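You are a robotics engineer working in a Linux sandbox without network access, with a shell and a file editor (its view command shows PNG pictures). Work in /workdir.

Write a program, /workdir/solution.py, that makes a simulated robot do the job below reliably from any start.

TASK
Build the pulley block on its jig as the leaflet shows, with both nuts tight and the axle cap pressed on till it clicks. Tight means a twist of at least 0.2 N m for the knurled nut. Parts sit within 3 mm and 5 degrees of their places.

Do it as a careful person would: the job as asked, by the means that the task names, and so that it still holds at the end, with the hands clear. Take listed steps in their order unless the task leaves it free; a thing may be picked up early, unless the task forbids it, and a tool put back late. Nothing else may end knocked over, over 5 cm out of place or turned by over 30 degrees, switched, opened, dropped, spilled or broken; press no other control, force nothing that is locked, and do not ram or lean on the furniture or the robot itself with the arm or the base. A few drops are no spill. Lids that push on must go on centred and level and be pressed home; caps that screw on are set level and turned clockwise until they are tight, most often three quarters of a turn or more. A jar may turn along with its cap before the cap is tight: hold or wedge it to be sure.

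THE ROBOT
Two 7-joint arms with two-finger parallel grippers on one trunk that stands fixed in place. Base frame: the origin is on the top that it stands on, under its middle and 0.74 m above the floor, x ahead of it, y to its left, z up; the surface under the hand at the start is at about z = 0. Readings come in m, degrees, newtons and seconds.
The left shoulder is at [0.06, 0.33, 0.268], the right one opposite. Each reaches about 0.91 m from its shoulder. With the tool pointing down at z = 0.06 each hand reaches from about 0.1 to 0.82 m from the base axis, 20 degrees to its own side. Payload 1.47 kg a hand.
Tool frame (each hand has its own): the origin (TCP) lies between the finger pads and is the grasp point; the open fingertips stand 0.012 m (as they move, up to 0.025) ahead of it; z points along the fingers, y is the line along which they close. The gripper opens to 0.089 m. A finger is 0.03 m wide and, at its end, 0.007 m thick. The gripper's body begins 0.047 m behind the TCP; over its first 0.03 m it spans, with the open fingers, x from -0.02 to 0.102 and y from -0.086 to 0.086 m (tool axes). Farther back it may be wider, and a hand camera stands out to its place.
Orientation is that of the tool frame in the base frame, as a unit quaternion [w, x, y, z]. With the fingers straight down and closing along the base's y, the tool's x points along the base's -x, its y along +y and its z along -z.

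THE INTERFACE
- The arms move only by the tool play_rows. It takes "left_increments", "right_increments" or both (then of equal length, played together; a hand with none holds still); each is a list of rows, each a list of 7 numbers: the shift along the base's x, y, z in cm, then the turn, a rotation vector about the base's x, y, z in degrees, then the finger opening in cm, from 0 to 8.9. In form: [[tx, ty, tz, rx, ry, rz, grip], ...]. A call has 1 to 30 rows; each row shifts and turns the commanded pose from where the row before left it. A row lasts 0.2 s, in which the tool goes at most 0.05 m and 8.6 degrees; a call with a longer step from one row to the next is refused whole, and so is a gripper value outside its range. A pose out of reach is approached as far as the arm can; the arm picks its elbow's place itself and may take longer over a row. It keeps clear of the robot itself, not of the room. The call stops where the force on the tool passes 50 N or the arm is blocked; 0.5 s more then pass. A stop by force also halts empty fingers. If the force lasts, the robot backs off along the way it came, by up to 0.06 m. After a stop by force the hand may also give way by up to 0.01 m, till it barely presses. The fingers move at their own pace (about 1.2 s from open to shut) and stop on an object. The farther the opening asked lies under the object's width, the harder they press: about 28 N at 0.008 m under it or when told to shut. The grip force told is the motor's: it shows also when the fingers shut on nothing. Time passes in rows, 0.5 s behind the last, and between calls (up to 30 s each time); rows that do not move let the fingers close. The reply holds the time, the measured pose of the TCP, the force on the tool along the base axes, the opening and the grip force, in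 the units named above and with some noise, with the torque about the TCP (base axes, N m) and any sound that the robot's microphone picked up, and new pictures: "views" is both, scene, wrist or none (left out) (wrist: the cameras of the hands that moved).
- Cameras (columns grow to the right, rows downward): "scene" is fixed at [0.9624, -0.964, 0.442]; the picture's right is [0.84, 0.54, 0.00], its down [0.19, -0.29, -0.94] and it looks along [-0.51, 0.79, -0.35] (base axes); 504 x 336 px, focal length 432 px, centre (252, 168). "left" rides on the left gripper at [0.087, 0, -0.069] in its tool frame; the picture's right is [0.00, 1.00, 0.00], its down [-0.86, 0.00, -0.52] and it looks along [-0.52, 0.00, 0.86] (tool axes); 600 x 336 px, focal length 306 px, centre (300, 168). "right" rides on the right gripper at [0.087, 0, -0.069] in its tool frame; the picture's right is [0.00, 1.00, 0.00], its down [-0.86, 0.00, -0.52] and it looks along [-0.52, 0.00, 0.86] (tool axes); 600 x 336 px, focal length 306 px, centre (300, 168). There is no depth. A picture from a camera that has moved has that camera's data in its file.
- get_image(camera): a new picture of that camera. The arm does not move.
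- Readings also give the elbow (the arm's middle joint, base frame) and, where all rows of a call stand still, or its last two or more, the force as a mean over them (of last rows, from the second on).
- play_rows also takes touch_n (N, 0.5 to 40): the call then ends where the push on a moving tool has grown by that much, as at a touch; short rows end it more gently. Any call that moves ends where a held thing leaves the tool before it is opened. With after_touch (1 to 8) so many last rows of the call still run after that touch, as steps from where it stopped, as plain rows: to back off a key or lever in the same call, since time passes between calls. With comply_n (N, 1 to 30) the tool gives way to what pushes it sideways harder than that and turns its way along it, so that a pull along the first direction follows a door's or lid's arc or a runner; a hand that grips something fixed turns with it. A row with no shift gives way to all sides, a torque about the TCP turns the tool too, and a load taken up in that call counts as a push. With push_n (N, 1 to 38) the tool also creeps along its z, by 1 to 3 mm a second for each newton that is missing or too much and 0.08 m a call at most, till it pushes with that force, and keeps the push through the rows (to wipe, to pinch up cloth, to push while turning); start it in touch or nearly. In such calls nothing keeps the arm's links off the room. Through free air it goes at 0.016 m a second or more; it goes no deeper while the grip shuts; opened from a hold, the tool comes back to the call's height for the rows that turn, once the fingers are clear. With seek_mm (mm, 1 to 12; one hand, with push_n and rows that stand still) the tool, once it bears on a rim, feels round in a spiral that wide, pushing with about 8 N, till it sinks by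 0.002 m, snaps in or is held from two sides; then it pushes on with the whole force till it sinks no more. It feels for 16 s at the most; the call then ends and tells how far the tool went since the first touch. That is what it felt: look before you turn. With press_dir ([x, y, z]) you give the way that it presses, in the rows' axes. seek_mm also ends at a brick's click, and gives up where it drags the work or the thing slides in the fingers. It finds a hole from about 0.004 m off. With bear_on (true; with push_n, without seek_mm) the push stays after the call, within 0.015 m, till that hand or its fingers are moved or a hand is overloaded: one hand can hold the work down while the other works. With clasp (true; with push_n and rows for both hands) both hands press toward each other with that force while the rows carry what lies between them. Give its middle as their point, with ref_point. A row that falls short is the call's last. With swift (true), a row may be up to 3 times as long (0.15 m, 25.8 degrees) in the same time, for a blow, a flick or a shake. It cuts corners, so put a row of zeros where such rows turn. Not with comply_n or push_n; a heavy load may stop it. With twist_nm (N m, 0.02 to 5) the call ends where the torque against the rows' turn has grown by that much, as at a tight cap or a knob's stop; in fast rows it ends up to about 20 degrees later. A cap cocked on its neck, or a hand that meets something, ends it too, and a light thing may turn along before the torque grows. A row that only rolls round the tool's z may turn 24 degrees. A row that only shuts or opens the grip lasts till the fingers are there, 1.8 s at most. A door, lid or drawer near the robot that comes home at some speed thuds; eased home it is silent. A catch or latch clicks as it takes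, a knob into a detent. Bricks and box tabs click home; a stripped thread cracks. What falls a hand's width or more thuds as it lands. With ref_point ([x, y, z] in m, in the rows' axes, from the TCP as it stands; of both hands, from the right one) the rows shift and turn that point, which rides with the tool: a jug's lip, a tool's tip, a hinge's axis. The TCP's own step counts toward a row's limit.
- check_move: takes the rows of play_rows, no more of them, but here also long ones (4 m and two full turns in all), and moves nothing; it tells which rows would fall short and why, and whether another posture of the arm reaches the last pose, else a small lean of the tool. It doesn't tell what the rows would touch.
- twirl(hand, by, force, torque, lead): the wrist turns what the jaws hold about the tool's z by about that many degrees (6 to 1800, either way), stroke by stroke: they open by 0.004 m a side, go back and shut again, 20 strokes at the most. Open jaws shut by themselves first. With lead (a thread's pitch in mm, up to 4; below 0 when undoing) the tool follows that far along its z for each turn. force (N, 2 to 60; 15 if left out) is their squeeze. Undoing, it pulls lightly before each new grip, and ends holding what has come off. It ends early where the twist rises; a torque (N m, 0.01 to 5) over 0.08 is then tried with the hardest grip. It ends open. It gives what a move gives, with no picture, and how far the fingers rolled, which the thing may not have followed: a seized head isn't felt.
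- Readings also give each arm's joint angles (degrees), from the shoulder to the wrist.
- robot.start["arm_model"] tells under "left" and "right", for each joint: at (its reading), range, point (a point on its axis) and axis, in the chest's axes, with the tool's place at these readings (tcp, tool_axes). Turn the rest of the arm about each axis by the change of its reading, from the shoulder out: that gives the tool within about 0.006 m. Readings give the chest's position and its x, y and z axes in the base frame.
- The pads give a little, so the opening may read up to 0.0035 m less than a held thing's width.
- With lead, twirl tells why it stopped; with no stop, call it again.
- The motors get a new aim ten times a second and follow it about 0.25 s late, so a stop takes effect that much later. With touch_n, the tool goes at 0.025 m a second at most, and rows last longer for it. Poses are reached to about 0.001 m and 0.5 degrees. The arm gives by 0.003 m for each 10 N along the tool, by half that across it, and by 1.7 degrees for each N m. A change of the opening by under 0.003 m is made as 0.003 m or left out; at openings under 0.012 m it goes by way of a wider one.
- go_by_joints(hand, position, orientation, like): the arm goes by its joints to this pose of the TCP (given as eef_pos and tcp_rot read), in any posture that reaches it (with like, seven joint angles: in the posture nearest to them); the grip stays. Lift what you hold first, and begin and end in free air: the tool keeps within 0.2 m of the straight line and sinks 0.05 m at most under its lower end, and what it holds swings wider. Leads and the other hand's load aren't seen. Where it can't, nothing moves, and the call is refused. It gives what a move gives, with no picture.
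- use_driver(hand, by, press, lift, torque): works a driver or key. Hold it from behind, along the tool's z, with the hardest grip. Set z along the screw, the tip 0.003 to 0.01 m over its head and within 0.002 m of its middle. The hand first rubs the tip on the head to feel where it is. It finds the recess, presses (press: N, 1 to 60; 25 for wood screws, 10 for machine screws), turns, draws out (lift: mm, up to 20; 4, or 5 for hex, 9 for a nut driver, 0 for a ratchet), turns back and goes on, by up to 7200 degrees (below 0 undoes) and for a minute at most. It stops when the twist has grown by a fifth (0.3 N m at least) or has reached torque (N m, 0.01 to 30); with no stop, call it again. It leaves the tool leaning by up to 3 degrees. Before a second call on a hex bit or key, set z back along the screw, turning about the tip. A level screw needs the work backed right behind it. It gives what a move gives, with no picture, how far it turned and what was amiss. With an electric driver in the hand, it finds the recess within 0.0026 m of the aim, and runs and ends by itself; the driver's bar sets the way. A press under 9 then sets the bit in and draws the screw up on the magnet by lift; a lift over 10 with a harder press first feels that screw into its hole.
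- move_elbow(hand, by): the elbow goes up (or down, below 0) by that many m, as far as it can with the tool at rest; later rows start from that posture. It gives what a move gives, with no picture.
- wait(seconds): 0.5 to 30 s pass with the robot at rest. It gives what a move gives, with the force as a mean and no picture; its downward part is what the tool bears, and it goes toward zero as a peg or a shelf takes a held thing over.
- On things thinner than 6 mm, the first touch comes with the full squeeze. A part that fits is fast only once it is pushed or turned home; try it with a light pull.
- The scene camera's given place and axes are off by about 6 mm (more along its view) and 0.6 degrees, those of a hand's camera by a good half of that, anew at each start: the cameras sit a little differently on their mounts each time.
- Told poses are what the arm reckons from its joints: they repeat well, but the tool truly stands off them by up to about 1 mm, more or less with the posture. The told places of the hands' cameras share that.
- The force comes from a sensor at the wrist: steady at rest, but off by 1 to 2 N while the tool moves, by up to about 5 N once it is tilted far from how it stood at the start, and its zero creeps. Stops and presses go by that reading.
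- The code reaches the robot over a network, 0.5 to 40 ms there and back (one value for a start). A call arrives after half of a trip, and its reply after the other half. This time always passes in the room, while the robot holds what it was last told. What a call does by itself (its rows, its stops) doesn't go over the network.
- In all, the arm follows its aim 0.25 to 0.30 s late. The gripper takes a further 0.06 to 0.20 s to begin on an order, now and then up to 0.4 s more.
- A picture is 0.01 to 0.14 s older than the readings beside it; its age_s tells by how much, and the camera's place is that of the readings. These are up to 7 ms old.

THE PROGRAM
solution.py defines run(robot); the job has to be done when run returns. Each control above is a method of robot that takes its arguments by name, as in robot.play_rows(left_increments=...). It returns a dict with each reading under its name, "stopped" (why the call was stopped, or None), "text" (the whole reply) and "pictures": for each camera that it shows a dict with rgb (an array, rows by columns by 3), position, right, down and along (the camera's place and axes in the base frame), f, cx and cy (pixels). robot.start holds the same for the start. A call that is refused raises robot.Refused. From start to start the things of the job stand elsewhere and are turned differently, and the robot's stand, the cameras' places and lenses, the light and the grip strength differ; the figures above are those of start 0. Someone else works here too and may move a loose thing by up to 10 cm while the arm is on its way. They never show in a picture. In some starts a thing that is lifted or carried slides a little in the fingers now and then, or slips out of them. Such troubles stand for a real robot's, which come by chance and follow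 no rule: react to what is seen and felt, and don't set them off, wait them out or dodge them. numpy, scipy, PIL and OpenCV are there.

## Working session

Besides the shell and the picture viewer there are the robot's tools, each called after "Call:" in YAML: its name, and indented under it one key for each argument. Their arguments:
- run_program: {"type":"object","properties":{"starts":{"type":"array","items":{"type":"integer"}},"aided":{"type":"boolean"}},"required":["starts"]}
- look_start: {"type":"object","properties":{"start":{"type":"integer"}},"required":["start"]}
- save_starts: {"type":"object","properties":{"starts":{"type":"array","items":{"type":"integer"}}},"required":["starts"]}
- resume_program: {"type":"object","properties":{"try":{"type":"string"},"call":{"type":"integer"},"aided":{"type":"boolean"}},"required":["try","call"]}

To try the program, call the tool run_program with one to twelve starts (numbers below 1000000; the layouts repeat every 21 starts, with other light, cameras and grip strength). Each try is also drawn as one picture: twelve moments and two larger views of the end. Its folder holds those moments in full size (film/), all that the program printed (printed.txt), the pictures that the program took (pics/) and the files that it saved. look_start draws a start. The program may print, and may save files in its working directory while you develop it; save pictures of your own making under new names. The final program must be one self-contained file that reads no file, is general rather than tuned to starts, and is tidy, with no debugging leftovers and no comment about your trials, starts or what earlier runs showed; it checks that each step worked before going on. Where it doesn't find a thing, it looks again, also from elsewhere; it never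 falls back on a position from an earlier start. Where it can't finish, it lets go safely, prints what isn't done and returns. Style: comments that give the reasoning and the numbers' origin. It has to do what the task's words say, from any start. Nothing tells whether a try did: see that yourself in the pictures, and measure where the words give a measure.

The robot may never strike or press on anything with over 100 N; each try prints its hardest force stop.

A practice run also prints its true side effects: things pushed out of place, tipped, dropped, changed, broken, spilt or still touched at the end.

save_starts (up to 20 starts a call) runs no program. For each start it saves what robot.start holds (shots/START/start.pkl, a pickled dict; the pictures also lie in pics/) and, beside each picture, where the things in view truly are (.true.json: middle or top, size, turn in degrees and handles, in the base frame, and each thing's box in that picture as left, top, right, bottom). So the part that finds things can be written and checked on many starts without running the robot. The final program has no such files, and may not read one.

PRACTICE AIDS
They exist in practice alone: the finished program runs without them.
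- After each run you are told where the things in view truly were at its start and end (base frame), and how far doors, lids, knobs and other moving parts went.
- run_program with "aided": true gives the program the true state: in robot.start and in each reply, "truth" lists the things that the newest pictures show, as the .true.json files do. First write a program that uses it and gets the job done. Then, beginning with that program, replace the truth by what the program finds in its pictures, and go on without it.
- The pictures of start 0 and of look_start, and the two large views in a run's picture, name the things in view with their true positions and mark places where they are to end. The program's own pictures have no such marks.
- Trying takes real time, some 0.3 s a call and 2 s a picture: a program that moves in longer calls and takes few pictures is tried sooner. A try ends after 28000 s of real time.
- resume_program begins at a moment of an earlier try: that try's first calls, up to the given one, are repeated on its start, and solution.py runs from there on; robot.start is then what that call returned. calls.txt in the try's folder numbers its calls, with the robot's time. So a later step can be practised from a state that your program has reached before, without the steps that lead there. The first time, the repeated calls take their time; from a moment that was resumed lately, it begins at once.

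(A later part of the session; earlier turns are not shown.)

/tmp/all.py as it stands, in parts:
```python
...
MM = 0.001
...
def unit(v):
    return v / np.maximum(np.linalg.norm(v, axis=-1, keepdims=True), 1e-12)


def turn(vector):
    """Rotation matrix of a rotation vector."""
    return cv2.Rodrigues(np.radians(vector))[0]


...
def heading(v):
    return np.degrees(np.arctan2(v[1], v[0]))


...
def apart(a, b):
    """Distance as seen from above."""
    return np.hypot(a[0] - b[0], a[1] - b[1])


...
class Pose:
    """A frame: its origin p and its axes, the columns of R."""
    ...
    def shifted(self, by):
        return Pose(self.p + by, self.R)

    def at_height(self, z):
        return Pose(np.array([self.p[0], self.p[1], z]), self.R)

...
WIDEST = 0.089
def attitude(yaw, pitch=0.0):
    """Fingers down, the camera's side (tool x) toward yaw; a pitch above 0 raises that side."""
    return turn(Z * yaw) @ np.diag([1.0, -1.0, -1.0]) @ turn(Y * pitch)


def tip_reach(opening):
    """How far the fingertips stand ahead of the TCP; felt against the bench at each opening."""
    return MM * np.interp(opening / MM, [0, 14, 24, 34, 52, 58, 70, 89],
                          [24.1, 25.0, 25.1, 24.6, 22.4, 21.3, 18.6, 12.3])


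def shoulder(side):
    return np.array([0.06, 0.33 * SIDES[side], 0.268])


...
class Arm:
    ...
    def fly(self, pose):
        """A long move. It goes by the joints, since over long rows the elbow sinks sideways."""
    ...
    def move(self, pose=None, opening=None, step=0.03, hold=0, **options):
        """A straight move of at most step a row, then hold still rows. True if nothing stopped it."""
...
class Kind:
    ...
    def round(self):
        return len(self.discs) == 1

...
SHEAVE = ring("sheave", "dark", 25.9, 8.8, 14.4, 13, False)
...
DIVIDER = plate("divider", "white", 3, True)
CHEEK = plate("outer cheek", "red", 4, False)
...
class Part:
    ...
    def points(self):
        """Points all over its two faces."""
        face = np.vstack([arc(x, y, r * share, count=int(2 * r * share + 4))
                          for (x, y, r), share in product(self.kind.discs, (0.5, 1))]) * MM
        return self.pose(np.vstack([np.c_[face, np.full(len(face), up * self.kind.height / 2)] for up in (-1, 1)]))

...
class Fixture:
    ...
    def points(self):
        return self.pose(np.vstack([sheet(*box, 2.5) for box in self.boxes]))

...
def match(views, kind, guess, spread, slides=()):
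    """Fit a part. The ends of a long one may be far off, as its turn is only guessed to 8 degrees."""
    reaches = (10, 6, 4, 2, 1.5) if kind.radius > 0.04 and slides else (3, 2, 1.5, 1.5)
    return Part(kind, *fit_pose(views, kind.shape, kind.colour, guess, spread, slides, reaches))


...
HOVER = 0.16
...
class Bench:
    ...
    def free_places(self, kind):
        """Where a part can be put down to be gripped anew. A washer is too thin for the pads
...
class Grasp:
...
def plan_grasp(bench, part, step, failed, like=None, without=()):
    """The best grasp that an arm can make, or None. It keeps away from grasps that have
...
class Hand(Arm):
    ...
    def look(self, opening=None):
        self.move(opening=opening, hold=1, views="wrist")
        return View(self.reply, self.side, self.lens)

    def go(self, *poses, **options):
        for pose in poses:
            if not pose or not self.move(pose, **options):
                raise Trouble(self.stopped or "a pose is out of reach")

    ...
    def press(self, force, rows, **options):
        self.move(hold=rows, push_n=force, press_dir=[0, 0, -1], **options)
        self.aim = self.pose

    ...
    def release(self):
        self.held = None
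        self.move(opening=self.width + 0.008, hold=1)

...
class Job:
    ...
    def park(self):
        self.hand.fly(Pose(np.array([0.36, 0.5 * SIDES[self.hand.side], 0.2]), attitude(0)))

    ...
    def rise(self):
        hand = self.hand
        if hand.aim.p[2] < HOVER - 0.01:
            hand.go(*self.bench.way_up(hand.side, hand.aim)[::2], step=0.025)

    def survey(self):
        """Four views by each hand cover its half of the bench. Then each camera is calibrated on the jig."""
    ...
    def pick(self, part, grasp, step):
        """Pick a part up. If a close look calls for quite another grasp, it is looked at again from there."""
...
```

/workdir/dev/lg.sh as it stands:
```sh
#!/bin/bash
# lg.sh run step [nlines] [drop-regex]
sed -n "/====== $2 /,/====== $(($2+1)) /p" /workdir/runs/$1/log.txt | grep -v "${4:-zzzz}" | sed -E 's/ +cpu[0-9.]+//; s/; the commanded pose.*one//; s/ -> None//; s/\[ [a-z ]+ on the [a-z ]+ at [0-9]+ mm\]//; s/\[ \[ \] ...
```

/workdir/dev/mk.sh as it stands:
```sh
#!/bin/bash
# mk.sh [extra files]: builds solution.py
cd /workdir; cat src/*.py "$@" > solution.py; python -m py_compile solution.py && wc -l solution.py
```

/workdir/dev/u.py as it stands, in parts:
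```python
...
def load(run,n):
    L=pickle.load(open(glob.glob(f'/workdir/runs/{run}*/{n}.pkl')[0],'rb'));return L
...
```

```bash
cd /workdir; cat dev/x_wash.py; cat dev/d2.py; ls runs | tail -40; nproc; free -g
```

```text
import random, json
def _run(robot):
    job = Job(robot); job.survey(); B = job.bench
    rnd = random.Random(int(np.asarray(robot.start['pictures']['scene']['rgb']).sum()))
    part = max([p for p in B.loose if p.kind is WASHER], key=lambda p: -(plan_grasp(B, p, None, []) or Grasp(0,0,0,999)).cost)
    job.pick(part, plan_grasp(B, part, None, []), None); h = job.hand
    pts = np.vstack([B.fixed] + [p.points() for p in B.loose])
    c = max([p for p in B.free_places(SHEAVE) if .36 < apart(p, shoulder(h.side)) < .5], key=lambda p: min(apart(pts.T, p).min(), .12) + .02 * rnd.random())
    P = Pose(c + Z * .026, attitude(0)); h.fly(P.at_height(HOVER)); h.go(P); h.release(); h.go(P.at_height(HOVER))
    out = open('res.txt', 'w')
    def where(c):
        v = h.look(0.04)
        ps = [match([v], WASHER, Pose(v.camera.p + (g.p - v.camera.p) * (v.camera.p[2] - .0008) / (v.camera.p[2] - g.p[2]), UPRIGHT), [10, 10, 0, 0, 0, 0], (12, 4)) for g in blobs(v, WASHER, 3) + [Pose(c + Z * .0008, UPRIGHT)]]
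        p = max([p for p in ps if apart(p.pose.p, c) < .05], key=lambda p: p.score); return p.pose.p * [1, 1, 0], p.score
    pitches = [30, 40, 50, 60]; rnd.shuffle(pitches)
    for pitch in pitches:
        yaws = list(range(0, 360, 15)); rnd.shuffle(yaws)
        def G(yaw, off):
            R = attitude(yaw, pitch); return Pose(c - R @ [-.015, 0, .0251] - attitude(yaw)[:, 0] * off * MM, R)
        yaw = next((y for y in yaws if all(posture(h.side, G(y, o)) and B.passable(h.side, G(y, o).shifted(Z * MM), .04, B.points(c)) and room(B.points(c), G(y, o).shifted(Z * MM), .04, .02) > .01 for o in (-15, 15))), None)
        if yaw is None: continue
        try:
            h.fly(Pose(c + Z * HOVER, attitude(heading(c - shoulder(h.side))))); h.fly(B.way_up(h.side, G(yaw, 0))[2])
            for k in range(10):
                h.go(G(yaw, 0).shifted(Z * .04), opening=.04); c, sc = where(c)
                off, push, ask = rnd.uniform(-5.5, 2.5), rnd.choice([0, 2, 4, 7]), rnd.choice([.020, .018])
                g = G(yaw, off); fw = attitude(yaw)[:, 0]
                now = lambda: [round(float((c - h.pose([-.015, 0, .0251])) @ fw / MM), 1), round(float(h.pose([-.015, 0, .0251])[2] / MM), 1)]
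                h.go(g.shifted(Z * .004), opening=.031); h.move(g.shifted(-Z * .004), step=.001, touch_n=2)
                if push:
                    h.press(push, 3); a = now(); h.press(push, 3, opening=ask)
                else:
                    a = now(); h.move(g.at_height(h.pose.p[2] - .0003), opening=.031); h.move(opening=ask)
                b, w, fz = now(), h.width, h.force[2]; down = h.pose
                ok = h.move(down.shifted(Z * .016), step=.002) and h.move(down.shifted(Z * .016 + X * .03)) and h.move(down.shifted(Z * .016))
                print(json.dumps(dict(side=h.side, pitch=pitch, yaw=round(wrap(yaw - heading(c - shoulder(h.side)))), off=round(off, 1), push=push, ask=ask, a=a, b=b, w=w, fz=fz, w2=h.width, ok=bool(ok and h.width > .021), sc=round(sc, 2))), file=out, flush=True)
                if h.width > .021: h.move(down.shifted(Z * .0015))
                h.move(opening=.034)
        except (Trouble, robot.Refused) as e: print(pitch, e)
        job.rise()
from v import *
NM={'bush':'bush','sheave':'sheave','spacer':'spacer','divider':'divider','rope eye':'eye','hook':'hook','outer cheek':'outer','washer':'washer','nut':'nut','cap':'cap'}
k=0;tot=0
for run in runs(sys.argv[1]):
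    for n,l in logged(run,r'\] (inspect|take) +-> None'):
        m=re.search(r'\] ([a-z ]+)\((\S+) (\S+) (\S+) y(\S+) t(\S+)\)s(\S+)',l[l.index('F['):]);x,y,z,yw,t,s=map(float,m.groups()[1:])
        if 'take' in l: z0=z;continue
        v=pic(run,n);P=v.tool([x*MM,y*MM,z*MM]);tot+=1
        T=[t for t in v.truth if NM[m[1]] in t['name'] and np.linalg.norm(t['centre']-P)<.03]
        if not T: k+=1
        d=(T[0]['centre']-P)@v.tool.R/MM if T else np.zeros(3)
        if abs(z-z0)>1 or T and (np.abs(d).max()>1.2 or T[0]['tilt']>1): print(run,n,m[1],'z',z0,z,'s',s,'err',d.round(1),T and T[0]['tilt'])
print(tot,k)
003_start0
004_start0
005_start0
006_start0
007_start0
007_start21
008_start0
008_start21
008_start42
008_start63
009_start5
010_start5
011_start5
012_start5
013_start5
014_start84
015_start22
015_start28
015_start30
015_start32
015_start35
015_start40
016_start0
016_start2
017_start1
017_start11
017_start14
017_start19
017_start21
017_start7
018_start10
018_start12
018_start13
018_start3
018_start4
018_start6
018_start8
018_start9
2
               total        used        free      shared  buff/cache   available
Mem:               3           0           3           0           0           3
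Swap:              0           0           0
```

```bash
cd /workdir; ls runs/017_start19 | head -30; ls runs/017_start19/film; ls runs/017_start19/*.png runs/*.png 2>/dev/null | head; cat runs/017_start19/printed.txt; python - <<'E'
import pickle
L=pickle.load(open('/workdir/runs/017_start19/020.pkl','rb'))
print(L.keys()); print(L['truth'][:3])
E
```

```text
000.pkl
001.pkl
002.pkl
003.pkl
004.pkl
005.pkl
006.pkl
007.pkl
008.pkl
009.pkl
010.pkl
011.pkl
012.pkl
013.pkl
014.pkl
015.pkl
016.pkl
017.pkl
018.pkl
019.pkl
020.pkl
021.pkl
022.pkl
023.pkl
024.pkl
025.pkl
026.pkl
027.pkl
028.pkl
029.pkl
00_0s.png
01_20s.png
02_48s.png
03_77s.png
04_93s.png
05_112s.png
06_141s.png
07_167s.png
08_198s.png
09_237s.png
10_292s.png
11_327s.png
runs/017_start19/film.png
divider on the axle at 44 mm: stopped (right hand): the held thing left the tool; the commanded pose is now the measured one
divider on the axle at 44 mm: the divider lies where the fingers do not get at it
divider on the axle at 44 mm: the divider lies where the fingers do not get at it
divider on the axle at 44 mm: the divider lies where the fingers do not get at it
divider on the axle at 44 mm: the divider lies where the fingers do not get at it
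divider on the axle at 44 mm: the divider lies where the fingers do not get at it
divider on the axle at 44 mm: the divider lies where the fingers do not get at it
divider on the axle at 44 mm: the divider lies where the fingers do not get at it
divider on the axle at 44 mm: the divider lies where the fingers do not get at it
divider on the axle at 44 mm: the divider lies where the fingers do not get at it
divider on the axle at 44 mm: the divider lies where the fingers do not get at it
divider on the axle at 44 mm: the divider lies where the fingers do not get at it
Stopped: the divider on the axle at 44 mm has not worked in 12 goes. Not done: divider on the axle at 44 mm; bush on the axle at 47 mm; sheave on the axle at 47 mm; rope eye on the right stud at 47 mm; hook on the left stud at 47 mm; divider on the axle at 63 mm; bush on the axle at 66 mm; sheave on the axle at 66 mm; spacer on the right stud at 66 mm; spacer on the left stud at 66 mm; outer cheek on the axle at 82 mm; washer on the right stud at 86 mm; washer on the left stud at 86 mm; nut on the right stud at 88 mm; nut on the left stud at 88 mm; cap on the axle at 86 mm.
t 326.6 calls 180 pics 52
dict_keys(['stopped', 'text', 'time_s', 'left_eef_pos', 'left_tcp_rot', 'left_force', 'left_mean force', 'left_moment', 'left_grip_width', 'left_grip_force', 'left_joint angles', 'left_elbow', 'right_eef_pos', 'right_tcp_rot', 'right_force', 'right_mean force', 'right_moment', 'right_grip_width', 'right_grip_force', 'right_joint angles', 'right_elbow', "left joints allow a turn about the tool's z of", 'chest position', 'chest axes', 'truth', 'pictures'])
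[{'name': 'bronze bush', 'centre': [0.574, 0.327, 0.008], 'size': [0.016, 0.016, 0.016], 'yaw': 1.0, 'tilt': 0, 'foot_top_z': [0.0, 0.016]}, {'name': 'iron sheave', 'centre': [0.607, -0.03, 0.007], 'size': [0.052, 0.052, 0.014], 'yaw': -71.0, 'tilt': 0, 'foot_top_z': [0.0, 0.015]}, {'name': 'steel spacer', 'centre': [0.401, 0.298, 0.008], 'size': [0.014, 0.014, 0.016], 'yaw': 26.0, 'tilt': 0, 'foot_top_z': [0.0, 0.016]}]
```

View /workdir/start0/pics/000_scene.png

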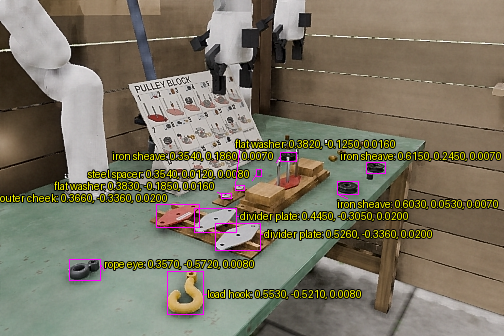

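```bash
cd /workdir; for r in 017_start7 017_start11 017_start14 017_start21 017_start1; do echo == $r; cut -c1-170 runs/$r/printed.txt | uniq -c | head -20; done; dev/lg.sh 017_start19 4 30
```

```text
== 017_start7
      1 spacer on the left stud at 66 mm: the spacer is not where it was seen
      1 spacer on the left stud at 66 mm: a finger has met something
      1 spacer on the left stud at 66 mm: the spacer is not where it was seen
      1 The pulley block is built.
      1 t 946.8 calls 571 pics 100
== 017_start11
      1 rope eye on the right stud at 47 mm: stopped in row 4 (right hand): the held thing left the tool; the commanded pose is now the measured one
      1 hook on the left stud at 47 mm: the hook has not gone down its pin
      1 The pulley block is built.
      1 t 938.2 calls 585 pics 93
== 017_start14
      1 sheave on the axle at 28 mm: the jaws have not closed on the sheave
      1 sheave on the axle at 66 mm: stopped (left hand): the held thing left the tool; the commanded pose is now the measured one
      1 The pulley block is built.
      1 t 919.7 calls 552 pics 94
== 017_start21
      1 hook on the left stud at 47 mm: the hook has not gone down its pin
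      9 hook on the left stud at 47 mm: the hook is not where it was seen
      1 hook on the left stud at 47 mm: a finger has met something
      1 Stopped: the hook on the left stud at 47 mm has not worked in 12 goes. Not done: hook on the left stud at 47 mm; divider on the axle at 63 mm; bush on the axle at 66 mm; 
      1 t 787.9 calls 412 pics 94
== 017_start1
      1 washer on the left stud at 86 mm: no way was found to grip the washer
      1 washer on the left stud at 86 mm: the jaws have not closed on the washer
      1 washer on the left stud at 86 mm: stopped in row 6 (right hand): the held thing left the tool; the commanded pose is now the measured one
      1 washer on the left stud at 86 mm: stopped in row 6 (left hand): the held thing left the tool; the commanded pose is now the measured one
      1 washer on the left stud at 86 mm: the jaws have not closed on the washer
      2 washer on the left stud at 86 mm: stopped in row 4 (left hand): the held thing left the tool; the commanded pose is now the measured one
      1 washer on the left stud at 86 mm: it found no way there; nothing moved
      3 while getting clear: it found no way there; nothing moved
      1 washer on the left stud at 86 mm: stopped (right hand): the held thing left the tool; the commanded pose is now the measured one
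      1 washer on the left stud at 86 mm: the jaws have not closed on the washer
      1 washer on the left stud at 86 mm: the washer is not where it was seen
      1 washer on the left stud at 86 mm: a finger has met something
      1 Stopped: the washer on the left stud at 86 mm has not worked in 12 goes. Not done: washer on the left stud at 86 mm; nut on the right stud at 88 mm; nut on the left stud 
      1 t 1216.8 calls 629 pics 126
[216s c118] ====== 4 divider on the axle at 44 mm
[216s c118] choose  -> divider(540.8 -236.1 19.5 y86.2 t0.0)s0.93
[216s c118] plan_grasp  -> Gright(540.8 -236.1 35.3 y86.2 t180.0)o67 c7
p28 p29 [228s c124] study divider [ 0.541 -0.236  0.02 ] 0.0250] -> [divider(541.0 -236.4 19.5 y86.0 t0.0)s0.89]
[228s c124] plan_grasp  -> Gright(541.0 -236.4 35.3 y86.0 t180.0)o67 c4
[231s c127] lower  -> 0.0001 (541.1 -236.7 42.9 y86.2 t180.0) w66.6 F[ 0.2 -0.3 -0.4] None
[237s c130] take  (541.0 -236.8 39.7 y86.2 t180.0) w58.1 F[ 0.4 -0.4  0.2] divider(0.4 0.0 20.2 y0.2 t180.0)s0.00
[241s c134]    go_by_joints stopped (right hand): the held thing left the tool  [[0.5345, -0.1137, 0.1618]]
[241s c134]    heard thud
[241s c134] attempt  RAISED stopped (right hand): the held thing left the tool
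[244s c135] recover []
p30 p31 [250s c139] study divider [ 0.534 -0.114  0.   ] 0.2000] -> [divider(550.8 -99.1 12.9 y91.9 t26.0)s0.88 divider(451.8 -205.4 17.5 y91.5 t2.4)s0.70]
[250s c139] search [ divider 0.2000] -> divider(550.8 -99.1 12.9 y91.9 t26.0)s0.88
[250s c139] choose  -> divider(550.8 -99.1 12.9 y91.9 t26.0)s0.88
[250s c139] plan_grasp 
[250s c139] plan_grasp 
[250s c139] plan_grasp 
[250s c139] plan_grasp 
[250s c139] make_room [ divider(550.8 -99.1 12.9 y91.9 t26.0)s0.88 divider on the axle at 44 mm] RAISED the divider lies where the fingers do not get at it
[250s c139] attempt  RAISED the divider lies where the fingers do not get at it
[250s c139] recover []
p32 p33 [256s c143] study divider [ 0.551 -0.099  0.   ] 0.2000] -> [divider(551.1 -99.0 13.6 y91.8 t25.1)s0.94 divider(454.3 -204.0 19.5 y92.0 t0.0)s0.72]
[256s c143] search [ divider 0.2000] -> divider(551.1 -99.0 13.6 y91.8 t25.1)s0.94
[256s c143] choose  -> divider(551.1 -99.0 13.6 y91.8 t25.1)s0.94
[256s c143] plan_grasp 
[256s c143] plan_grasp 
[256s c143] plan_grasp 
[256s c143] plan_grasp 
[256s c143] make_room [ divider(551.1 -99.0 13.6 y91.8 t25.1)s0.94 divider on the axle at 44 mm] RAISED the divider lies where the fingers do not get at it
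[256s c143] attempt  RAISED the divider lies where the fingers do not get at it
```

View /workdir/runs/017_start19/film.png

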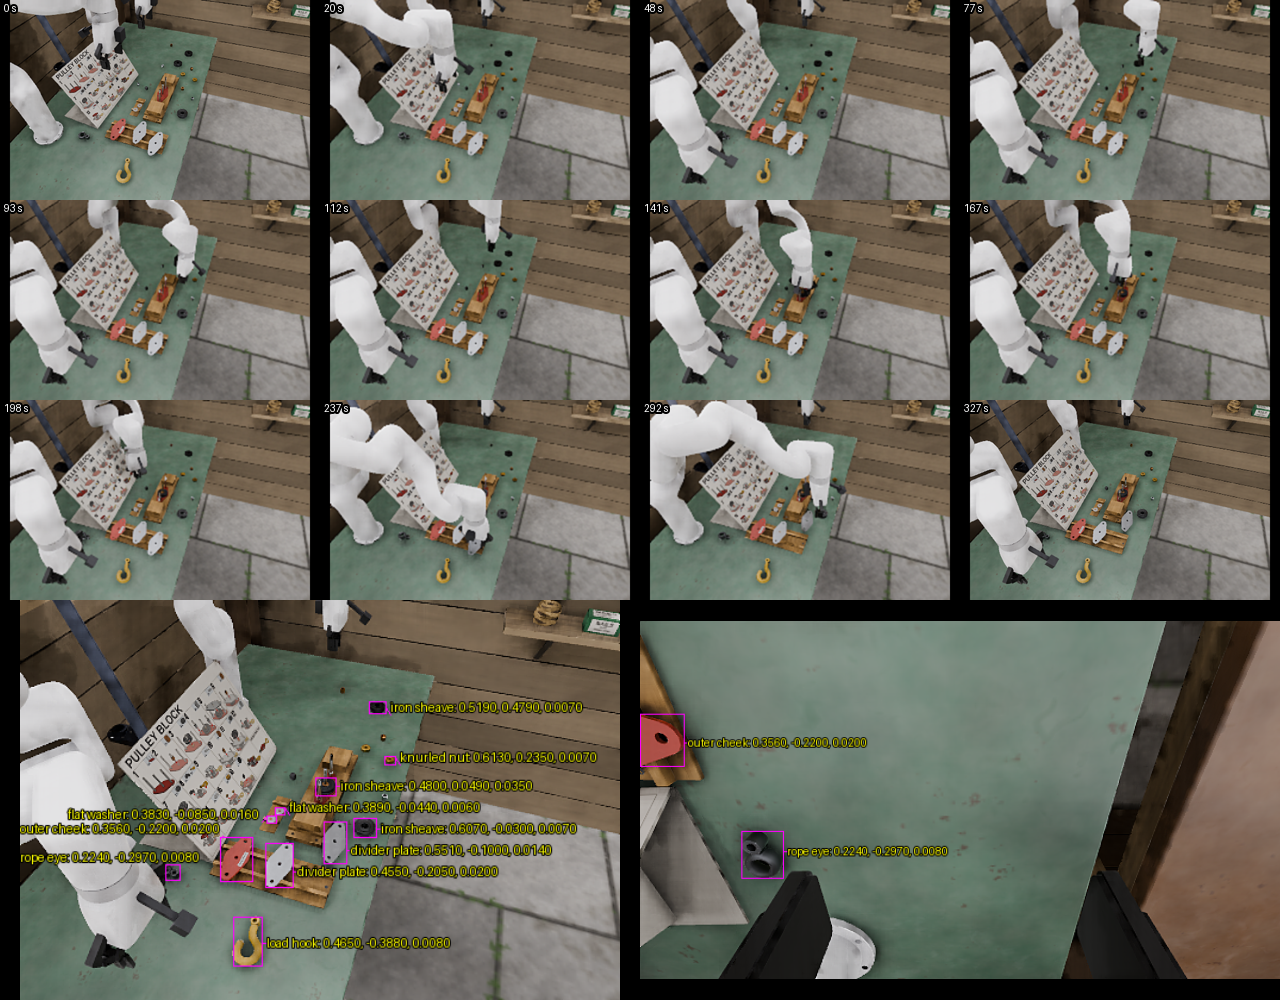

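```bash
cd /workdir; dev/lg.sh 017_start21 8 62 'lower'; cat dev/d1.py; cat dev/d3.py
```

```text
[366s c207] ====== 8 hook on the left stud at 47 mm
[366s c207] choose  -> hook(553.4 -522.0 8.0 y-58.3 t0.0)s0.85
[366s c207] plan_grasp  -> Gright(562.6 -515.6 27.0 y-21.3 t180.0)o22 c0
p41 p42 [374s c212] study hook [ 0.553 -0.522  0.008] 0.0250] -> [hook(553.4 -522.0 8.0 y-58.3 t0.0)s0.80]
[374s c212] plan_grasp  -> Gright(562.6 -515.6 27.0 y-21.3 t180.0)o22 c0
[382s c217] take  (563.0 -515.9 27.2 y-21.1 t179.8) w17.2 F[-0.1 -0.7  0.6] hook(-6.7 9.3 19.2 y37.2 t179.8)s0.00
p43 [389s c222] inspect  (468.6 39.9 160.1 y127.0 t179.5) w17.2 F[ 0.2 -0.3 -2. ] hook(-6.6 9.5 24.0 y37.4 t179.4)s0.45
[399s c227]    play_rows stopped in row 2 (right hand): it sank and bears again, or is held from two sides  [[0.4677, 0.0396, 0.1143]]
[399s c227] press [ 3 1] (467.7 39.6 114.3 y126.6 t179.9) w17.2 F[ 0.9  0.6 -1.6] hook(-6.6 9.5 24.0 y37.4 t179.4)s0.45
[417s c229] press [ 5 1] (467.8 39.6 112.7 y125.7 t179.6) w17.2 F[-1.9  0.4  1.2] hook(-6.6 9.5 24.0 y37.4 t179.4)s0.45
[435s c231] press [ 8 1] (468.0 39.1 111.0 y126.5 t179.6) w17.2 F[-0.5  1.9  3.3] hook(-6.6 9.5 24.0 y37.4 t179.4)s0.45
[436s c232] thread [ (468.6 39.7 79.0 y127.4 t179.4) 0.0570] -> 0.0325 (467.6 38.9 111.5 y127.4 t179.7) w17.2 F[ 0.2  2.5 -1.4] hook(-6.6 9.5 24.0 y37.4 t179.4)s0.45
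[436s c232] attempt  RAISED the hook has not gone down its pin
[438s c234] plan_rest [ right hook(-6.6 9.5 24.0 y37.4 t179.4)s0.45 0.0172 (467.1 36.6 171.2 y127.5 t179.6)] -> (488.6 -472.5 32.1 y-15.0 t179.4)
[452s c242] set_down []
[452s c242] recover []
[452s c242] choose  -> hook(480.8 -480.2 7.1 y-52.5 t0.1)s0.40
[452s c242] plan_grasp  -> Gright(489.3 -472.9 26.1 y-15.5 t180.0)o22 c0
p44 p45 [460s c247] study hook [ 0.481 -0.48   0.007] 0.0250] -> [hook(482.1 -480.2 8.0 y-49.7 t0.0)s0.79]
[460s c247] plan_grasp  -> Gright(490.3 -472.5 27.0 y-12.7 t180.0)o22 c0
[467s c252] take  (490.4 -473.0 27.7 y-12.9 t179.7) w17.2 F[ 0.  -0.3  0.2] hook(-6.5 9.3 19.7 y36.8 t179.7)s0.00
p46 [474s c257] inspect  (468.3 39.7 160.4 y126.6 t179.5) w17.2 F[ 0.4 -0.2 -2.3] hook(-6.5 9.8 20.2 y34.2 t179.5)s0.60
[496s c261]    play_rows stopped in row 2 (right hand): it sank and bears again, or is held from two sides  [[0.4695, 0.0412, 0.0746]]
[496s c261] press [ 3 1] (469.5 41.2 74.6 y124.1 t179.6) w17.2 F[ 0.   0.7 -1.2] hook(-6.5 9.8 20.2 y34.2 t179.5)s0.60
[497s c262] thread [ (468.3 40.1 75.2 y124.2 t179.5) 0.0570] -> -0.0006 (469.3 41.1 74.6 y124.1 t179.6) w17.2 F[ 0.2  0.5 -1.8] hook(-6.5 9.8 20.2 y34.2 t179.5)s0.60
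p47 [503s c265] seen_on_pin  -> hook(482.2 40.4 52.9 y87.1 t0.0)s0.24
[503s c265] attempt  -> False
p48 p49 [508s c269] study hook [0.48 0.04 0.  ] 0.2000] -> [hook(481.6 42.1 55.0 y89.3 t0.0)s0.70]
[508s c269] search [ hook inf] -> hook(481.6 42.1 55.0 y89.3 t0.0)s0.70
[508s c269] choose  -> hook(481.6 42.1 55.0 y89.3 t0.0)s0.70
[508s c269] plan_grasp  -> Gleft(470.4 41.7 74.0 y-53.7 t180.0)o22 c1
p50 p51 [525s c275] study hook [0.482 0.042 0.055] 0.0250] -> []
[525s c275] attempt  RAISED the hook is not where it was seen
[528s c277] recover []
p52 p53 [533s c281] study hook [0.482 0.042 0.   ] 0.2000] -> [hook(481.6 42.3 55.0 y89.2 t0.0)s0.63]
[533s c281] search [ hook inf] -> hook(481.6 42.3 55.0 y89.2 t0.0)s0.63
[533s c281] choose  -> hook(481.6 42.3 55.0 y89.2 t0.0)s0.63
[533s c281] plan_grasp  -> Gright(470.4 41.8 74.0 y126.2 t180.0)o22 c4
p54 p55 [549s c287] study hook [0.482 0.042 0.055] 0.0250] -> []
[549s c287] attempt  RAISED the hook is not where it was seen
[552s c289] recover []
p56 p57 [560s c293] study hook [0.482 0.042 0.   ] 0.2000] -> [hook(481.7 42.2 55.0 y89.3 t0.0)s0.70]
[560s c293] search [ hook inf] -> hook(481.7 42.2 55.0 y89.3 t0.0)s0.70
[560s c293] choose  -> hook(481.7 42.2 55.0 y89.3 t0.0)s0.70
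[560s c293] plan_grasp  -> Gleft(470.5 41.7 74.0 y-53.7 t180.0)o22 c9
p58 p59 [576s c299] study hook [0.482 0.042 0.055] 0.0250] -> []
[576s c299] attempt  RAISED the hook is not where it was seen
[580s c302] recover []
p60 p61 [585s c306] study hook [0.482 0.042 0.   ] 0.2000] -> [hook(481.6 42.5 55.0 y89.2 t0.0)s0.63]
[585s c306] search [ hook inf] -> hook(481.6 42.5 55.0 y89.2 t0.0)s0.63
[585s c306] choose  -> hook(481.6 42.5 55.0 y89.2 t0.0)s0.63
[585s c306] plan_grasp  -> Gright(470.4 42.0 74.0 y126.2 t180.0)o22 c12
p62 p63 [601s c312] study hook [0.482 0.042 0.055] 0.0250] -> []
[601s c312] attempt  RAISED the hook is not where it was seen
[604s c314] recover []
p64 p65 [611s c318] study hook [0.482 0.042 0.   ] 0.2000] -> [hook(481.8 42.1 55.0 y89.4 t0.0)s0.71]
[611s c318] search [ hook inf] -> hook(481.8 42.1 55.0 y89.4 t0.0)s0.71
[611s c318] choose  -> hook(481.8 42.1 55.0 y89.4 t0.0)s0.71
[611s c318] plan_grasp  -> Gleft(470.6 41.6 74.0 y-53.6 t180.0)o22 c17
p66 p67 [626s c324] study hook [0.482 0.042 0.055] 0.0250] -> []
[626s c324] attempt  RAISED the hook is not where it was seen
[629s c326] recover []
from v import *
out=[]
for run in runs('01[67]*'):
    for n,l in logged(run,r'inspect.*(hook)'):
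        v=pic(run,n);T=[t for t in v.truth if 'hook' in t['name']]
        m=re.search(r'hook\((\S+) (\S+) (\S+) y(\S+) ',l);x,y,z,yw=map(float,m.groups())
        P=v.tool@Pose(np.array([x,y,z])*MM,turn(Z*yw)@np.diag([1.,-1,-1]))
        print(run,n,fp(P),l[l.index('hook('):].split('  ')[0],tr(v,'hook'))
        out.append(full(v,[Part(HOOK,P)]))
cv2.imwrite('../view/a.png',np.vstack([np.hstack(out[i:i+2]) for i in (2,6)]))
from v import *
def mk(name,p):
    if name=='hook':
        a,ang,cx,r,w,wn,br,hr,cy=p
        ang*=10;b=np.array([cx-r*np.sin(np.radians(ang)),cy+r*np.cos(np.radians(ang))])
        path=np.vstack([line((a+(b[0]-a)*.15,b[1]*.15), b, 6),arc(cx, cy, r, 90+ang, -125, 24)])
        return Shape(slab([arc(-43,0,br,50,310,24)],-8,8,True)+bore(-43,hr,8),[rod(line((-30,0),(-17,0),4),wn),rod(path,w),post(-43,0,br,-8,8,3)])
    cx,r,w,h,br,hr=p
    return Shape(slab([arc(17.5,0,br,-130,130,24)],-8,8,True)+bore(17.5,hr,8),[rod(arc(cx,0,r,40,320,20),w,h),post(17.5,0,br,-8,8,3)])
for name,k,p in (('hook',HOOK,[-14.5,3.9,18.9,20.75,7.8,7.5,8.8,4.5,0]),('eye',EYE,[-9.4,12.4,4.2,8,8.8,4.5])):
    p=np.array(p);EV=[]
    for run in runs('01[67]*'):
        for n,l in logged(run,rf'(study|inspect).*{name}\('):
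            V=[pic(run,n)]+([pic(run,n-1)] if 'study' in l else [])
            t=[t for t in V[0].truth if name in t['name']]
            if not t or t[0]['tilt']>1 or .03<t[0]['centre'][2]<.1: continue
            T=Pose(np.array(t[0]['centre']),turn(Z*t[0]['yaw']));free=[0,1,5] if len(V)>1 else [0,1,2,5]
            EV.append([V,fit_pose(V,k.shape,k.colour,T,[2,2,.5*(len(V)==1),0,0,2],(),(3,2))[0],free,T])
    for it in range(6):
        rows=[];rhs=[];N=len(p)+4*len(EV)
        for e,(V,P,free,T) in enumerate(EV):
            for v in V:
                pts,uv,nr=v.outline(mk(name,p),P);o=v.nearest_edges(uv,nr,3 if it<2 else 2);J=np.zeros((len(uv),N))
                for i in range(len(p)):
                    u2=v.outline(mk(name,p+1e-3*np.eye(len(p))[i]),P)[1]
                    if len(u2)==len(uv): J[:,i]=((u2-uv)*nr).sum(1)/1e-3
                for j,f in enumerate(free): J[:,len(p)+4*e+j]=((v.project(P.nudged(np.eye(6)[f]*.01)(pts))-uv)*nr).sum(1)/.01
                ok=np.isfinite(o);w=1/np.sqrt(1+(o[ok]/.6)**2);rows.append(J[ok]*w[:,None]);rhs.append(o[ok]*w)
            r=np.zeros((2,N));r[0,len(p)+4*e+len(free)-1]=2;b=[2*wrap(heading(T.R[:,0])-heading(P.R[:,0])),0]
            if len(free)==4: r[1,len(p)+4*e+2]=4;b[1]=4*(T.p[2]-P.p[2])/MM
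            rows.append(r);rhs.append(b)
        J=np.vstack(rows);b=np.concatenate(rhs);d=np.linalg.solve(J.T@J+.05*np.eye(N),J.T@b);p+=d[:len(p)]
        for e,E in enumerate(EV):
            s=np.zeros(6);s[E[2]]=d[len(p)+4*e:][:len(E[2])];E[1]=E[1].nudged(s)
        print(name,len(EV),p.round(2),np.sqrt((b**2).mean()).round(3))
    print(np.mean([(E[3].inverse()@E[1]).p/MM for E in EV],0),np.mean([heading((E[3].inverse()@E[1]).R[:,0]) for E in EV]))
    for sh in (k.shape,mk(name,p)): print([round(np.mean([fit_pose(V,sh,k.colour,P,[2,2,.5*(len(V)==1),0,0,2],(),(3,2,1.5))[1] for V,P,_,_ in EV if len(V)==c]),3) for c in (1,2)])
```

```bash
cd /workdir; cat > dev/x_plate.py <<'E'
import random, json
def _run(robot):
    job = Job(robot); job.survey(); B = job.bench
    rnd = random.Random(int(np.asarray(robot.start['pictures']['scene']['rgb']).sum()))
    kind = DIVIDER if rnd.random() < .7 else CHEEK
    part = max([p for p in B.loose if p.kind is kind], key=lambda p: -(plan_grasp(B, p, None, []) or Grasp(0,0,0,999)).cost)
    job.pick(part, plan_grasp(B, part, None, []), None); h = job.hand
    pts = np.vstack([B.fixed] + [p.points() for p in B.loose])
    c = max([p for p in B.free_places(SHEAVE) if .38 < apart(p, shoulder(h.side)) < .52], key=lambda p: min(apart(pts.T, p).min(), .13) + .01 * rnd.random())
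    yaw = heading(c - shoulder(h.side))
    P = Pose(c + Z * .0225, attitude(yaw)); h.fly(P.at_height(HOVER)); h.go(P); h.release(); h.go(P.at_height(.07))
    out = open('res.txt', 'w'); cur = [Pose(c + Z * kind.height / 2, turn(Z * yaw))]
    def where():
        v = h.look(WIDEST); p = match([v], kind, cur[0], [10, 10, 0, 0, 0, 10], (25, 6)); cur[0] = p.pose; return p
    def say(**k): print(kind.name, ' '.join(f'{a}={round(b, 1) if isinstance(b, float) else b}' for a, b in k.items()), file=out, flush=True)
    def lift():
        down = h.pose; w = h.width
        ok = h.move(down.shifted(Z * .02), step=.01) and h.move(down.shifted(Z * .02 + X * .03)) and h.move(down.shifted(Z * .05)) and h.move(down.shifted(Z * .02), hold=10)
        v = h.look(); t = [t for t in h.reply['truth'] if kind.name[:5] in t['name'] and apart(t['centre'], h.pose.p) < .05]
        w2 = h.width
        if h.width > w - .003: h.move(down.shifted(Z * .002), step=.005, touch_n=3)
        h.move(opening=w + .012)
        return dict(w=w / MM, w2=w2 / MM, ok=bool(ok and w2 > w - .003), t=[(x['tilt'], x['foot_top_z']) for x in t])
    trials = [('direct', a, p) for a in (0, .054) for p in (0, 2)] + [('pitch', a, 0) for a in (15, 30, 50)] + [('end', 0, 0)] + [('drag', f, 0) for f in (3, 8)]
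    trials = trials + trials[:4]; rnd.shuffle(trials)
    for mode, a, push in trials:
        try:
            p = where(); y = heading(p.pose.R[:, 0]); c = p.pose.p * [1, 1, 0]
            if mode in ('direct', 'end'):
                W = .058 if mode == 'direct' else .0282
                g = Pose(c + Z * tip_reach(W + .009) + p.pose.R[:, 0] * .0476 * (mode == 'end'), attitude(y))
                h.go(g.shifted(Z * .03), g.shifted(Z * .005), opening=W + .009); h.move(g.shifted(-Z * .004), step=.001, touch_n=2.5); z = h.pose.p[2]
                if push: h.press(push, 2); h.press(push, 4, opening=a)
                else: h.move(h.pose.shifted(Z * (tip_reach(W) - tip_reach(W + .009)))); h.move(opening=a)
                say(mode=mode, ask=a / MM, push=push, tip=float(h.pose.p[2] - tip_reach(h.width)) / MM, fz=float(h.force[2]), **lift())
            elif mode == 'pitch':
                R = attitude(y, a); g = Pose(c - R @ [-.015, 0, tip_reach(.058)], R)
                h.go(g.shifted(Z * .04), g.shifted(Z * .005), opening=.067); h.move(g.shifted(-Z * .005), step=.001, touch_n=2)
                h.press(2, 2); h.press(2, 4, opening=.053)
                say(mode=mode, pitch=a, fz=float(h.force[2]), **lift()); h.go(h.pose.shifted(Z * .04))
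            else:
                g = Pose(c + Z * (tip_reach(0) + kind.height), attitude(y)); d = unit(P.p * [1, 1, 0] - c + [.001, .001, 0]) * .02
                h.move(opening=0); h.go(g.shifted(Z * .03), g.shifted(Z * .005)); h.move(g.shifted(-Z * .004), step=.001, touch_n=2); h.press(a, 3)
                h.move(h.pose.shifted(d), step=.004, push_n=a, press_dir=[0, 0, -1]); h.aim = h.pose; f = h.force; st = h.stopped
                h.go(h.pose.shifted(Z * .04)); v = h.look(WIDEST)
                t = [t for t in h.reply['truth'] if kind.name[:5] in t['name'] and apart(t['centre'], h.pose.p) < .05]
                if t: cur[0] = Pose(np.array(t[0]['centre'][:2] + [kind.height / 2]), cur[0].R)
                say(mode=mode, push=a, f=f, moved=float(apart(cur[0].p, c) / MM), st=st)
            h.go(h.pose.shifted(Z * .01), Pose(c + Z * .07, attitude(y)))
        except (Trouble, robot.Refused) as e: print(mode, a, e); h.move(h.pose.at_height(.07))
    job.rise(); job.park()
E
dev/mk.sh dev/wrap.py dev/x_plate.py
```

```text
1597 solution.py
```

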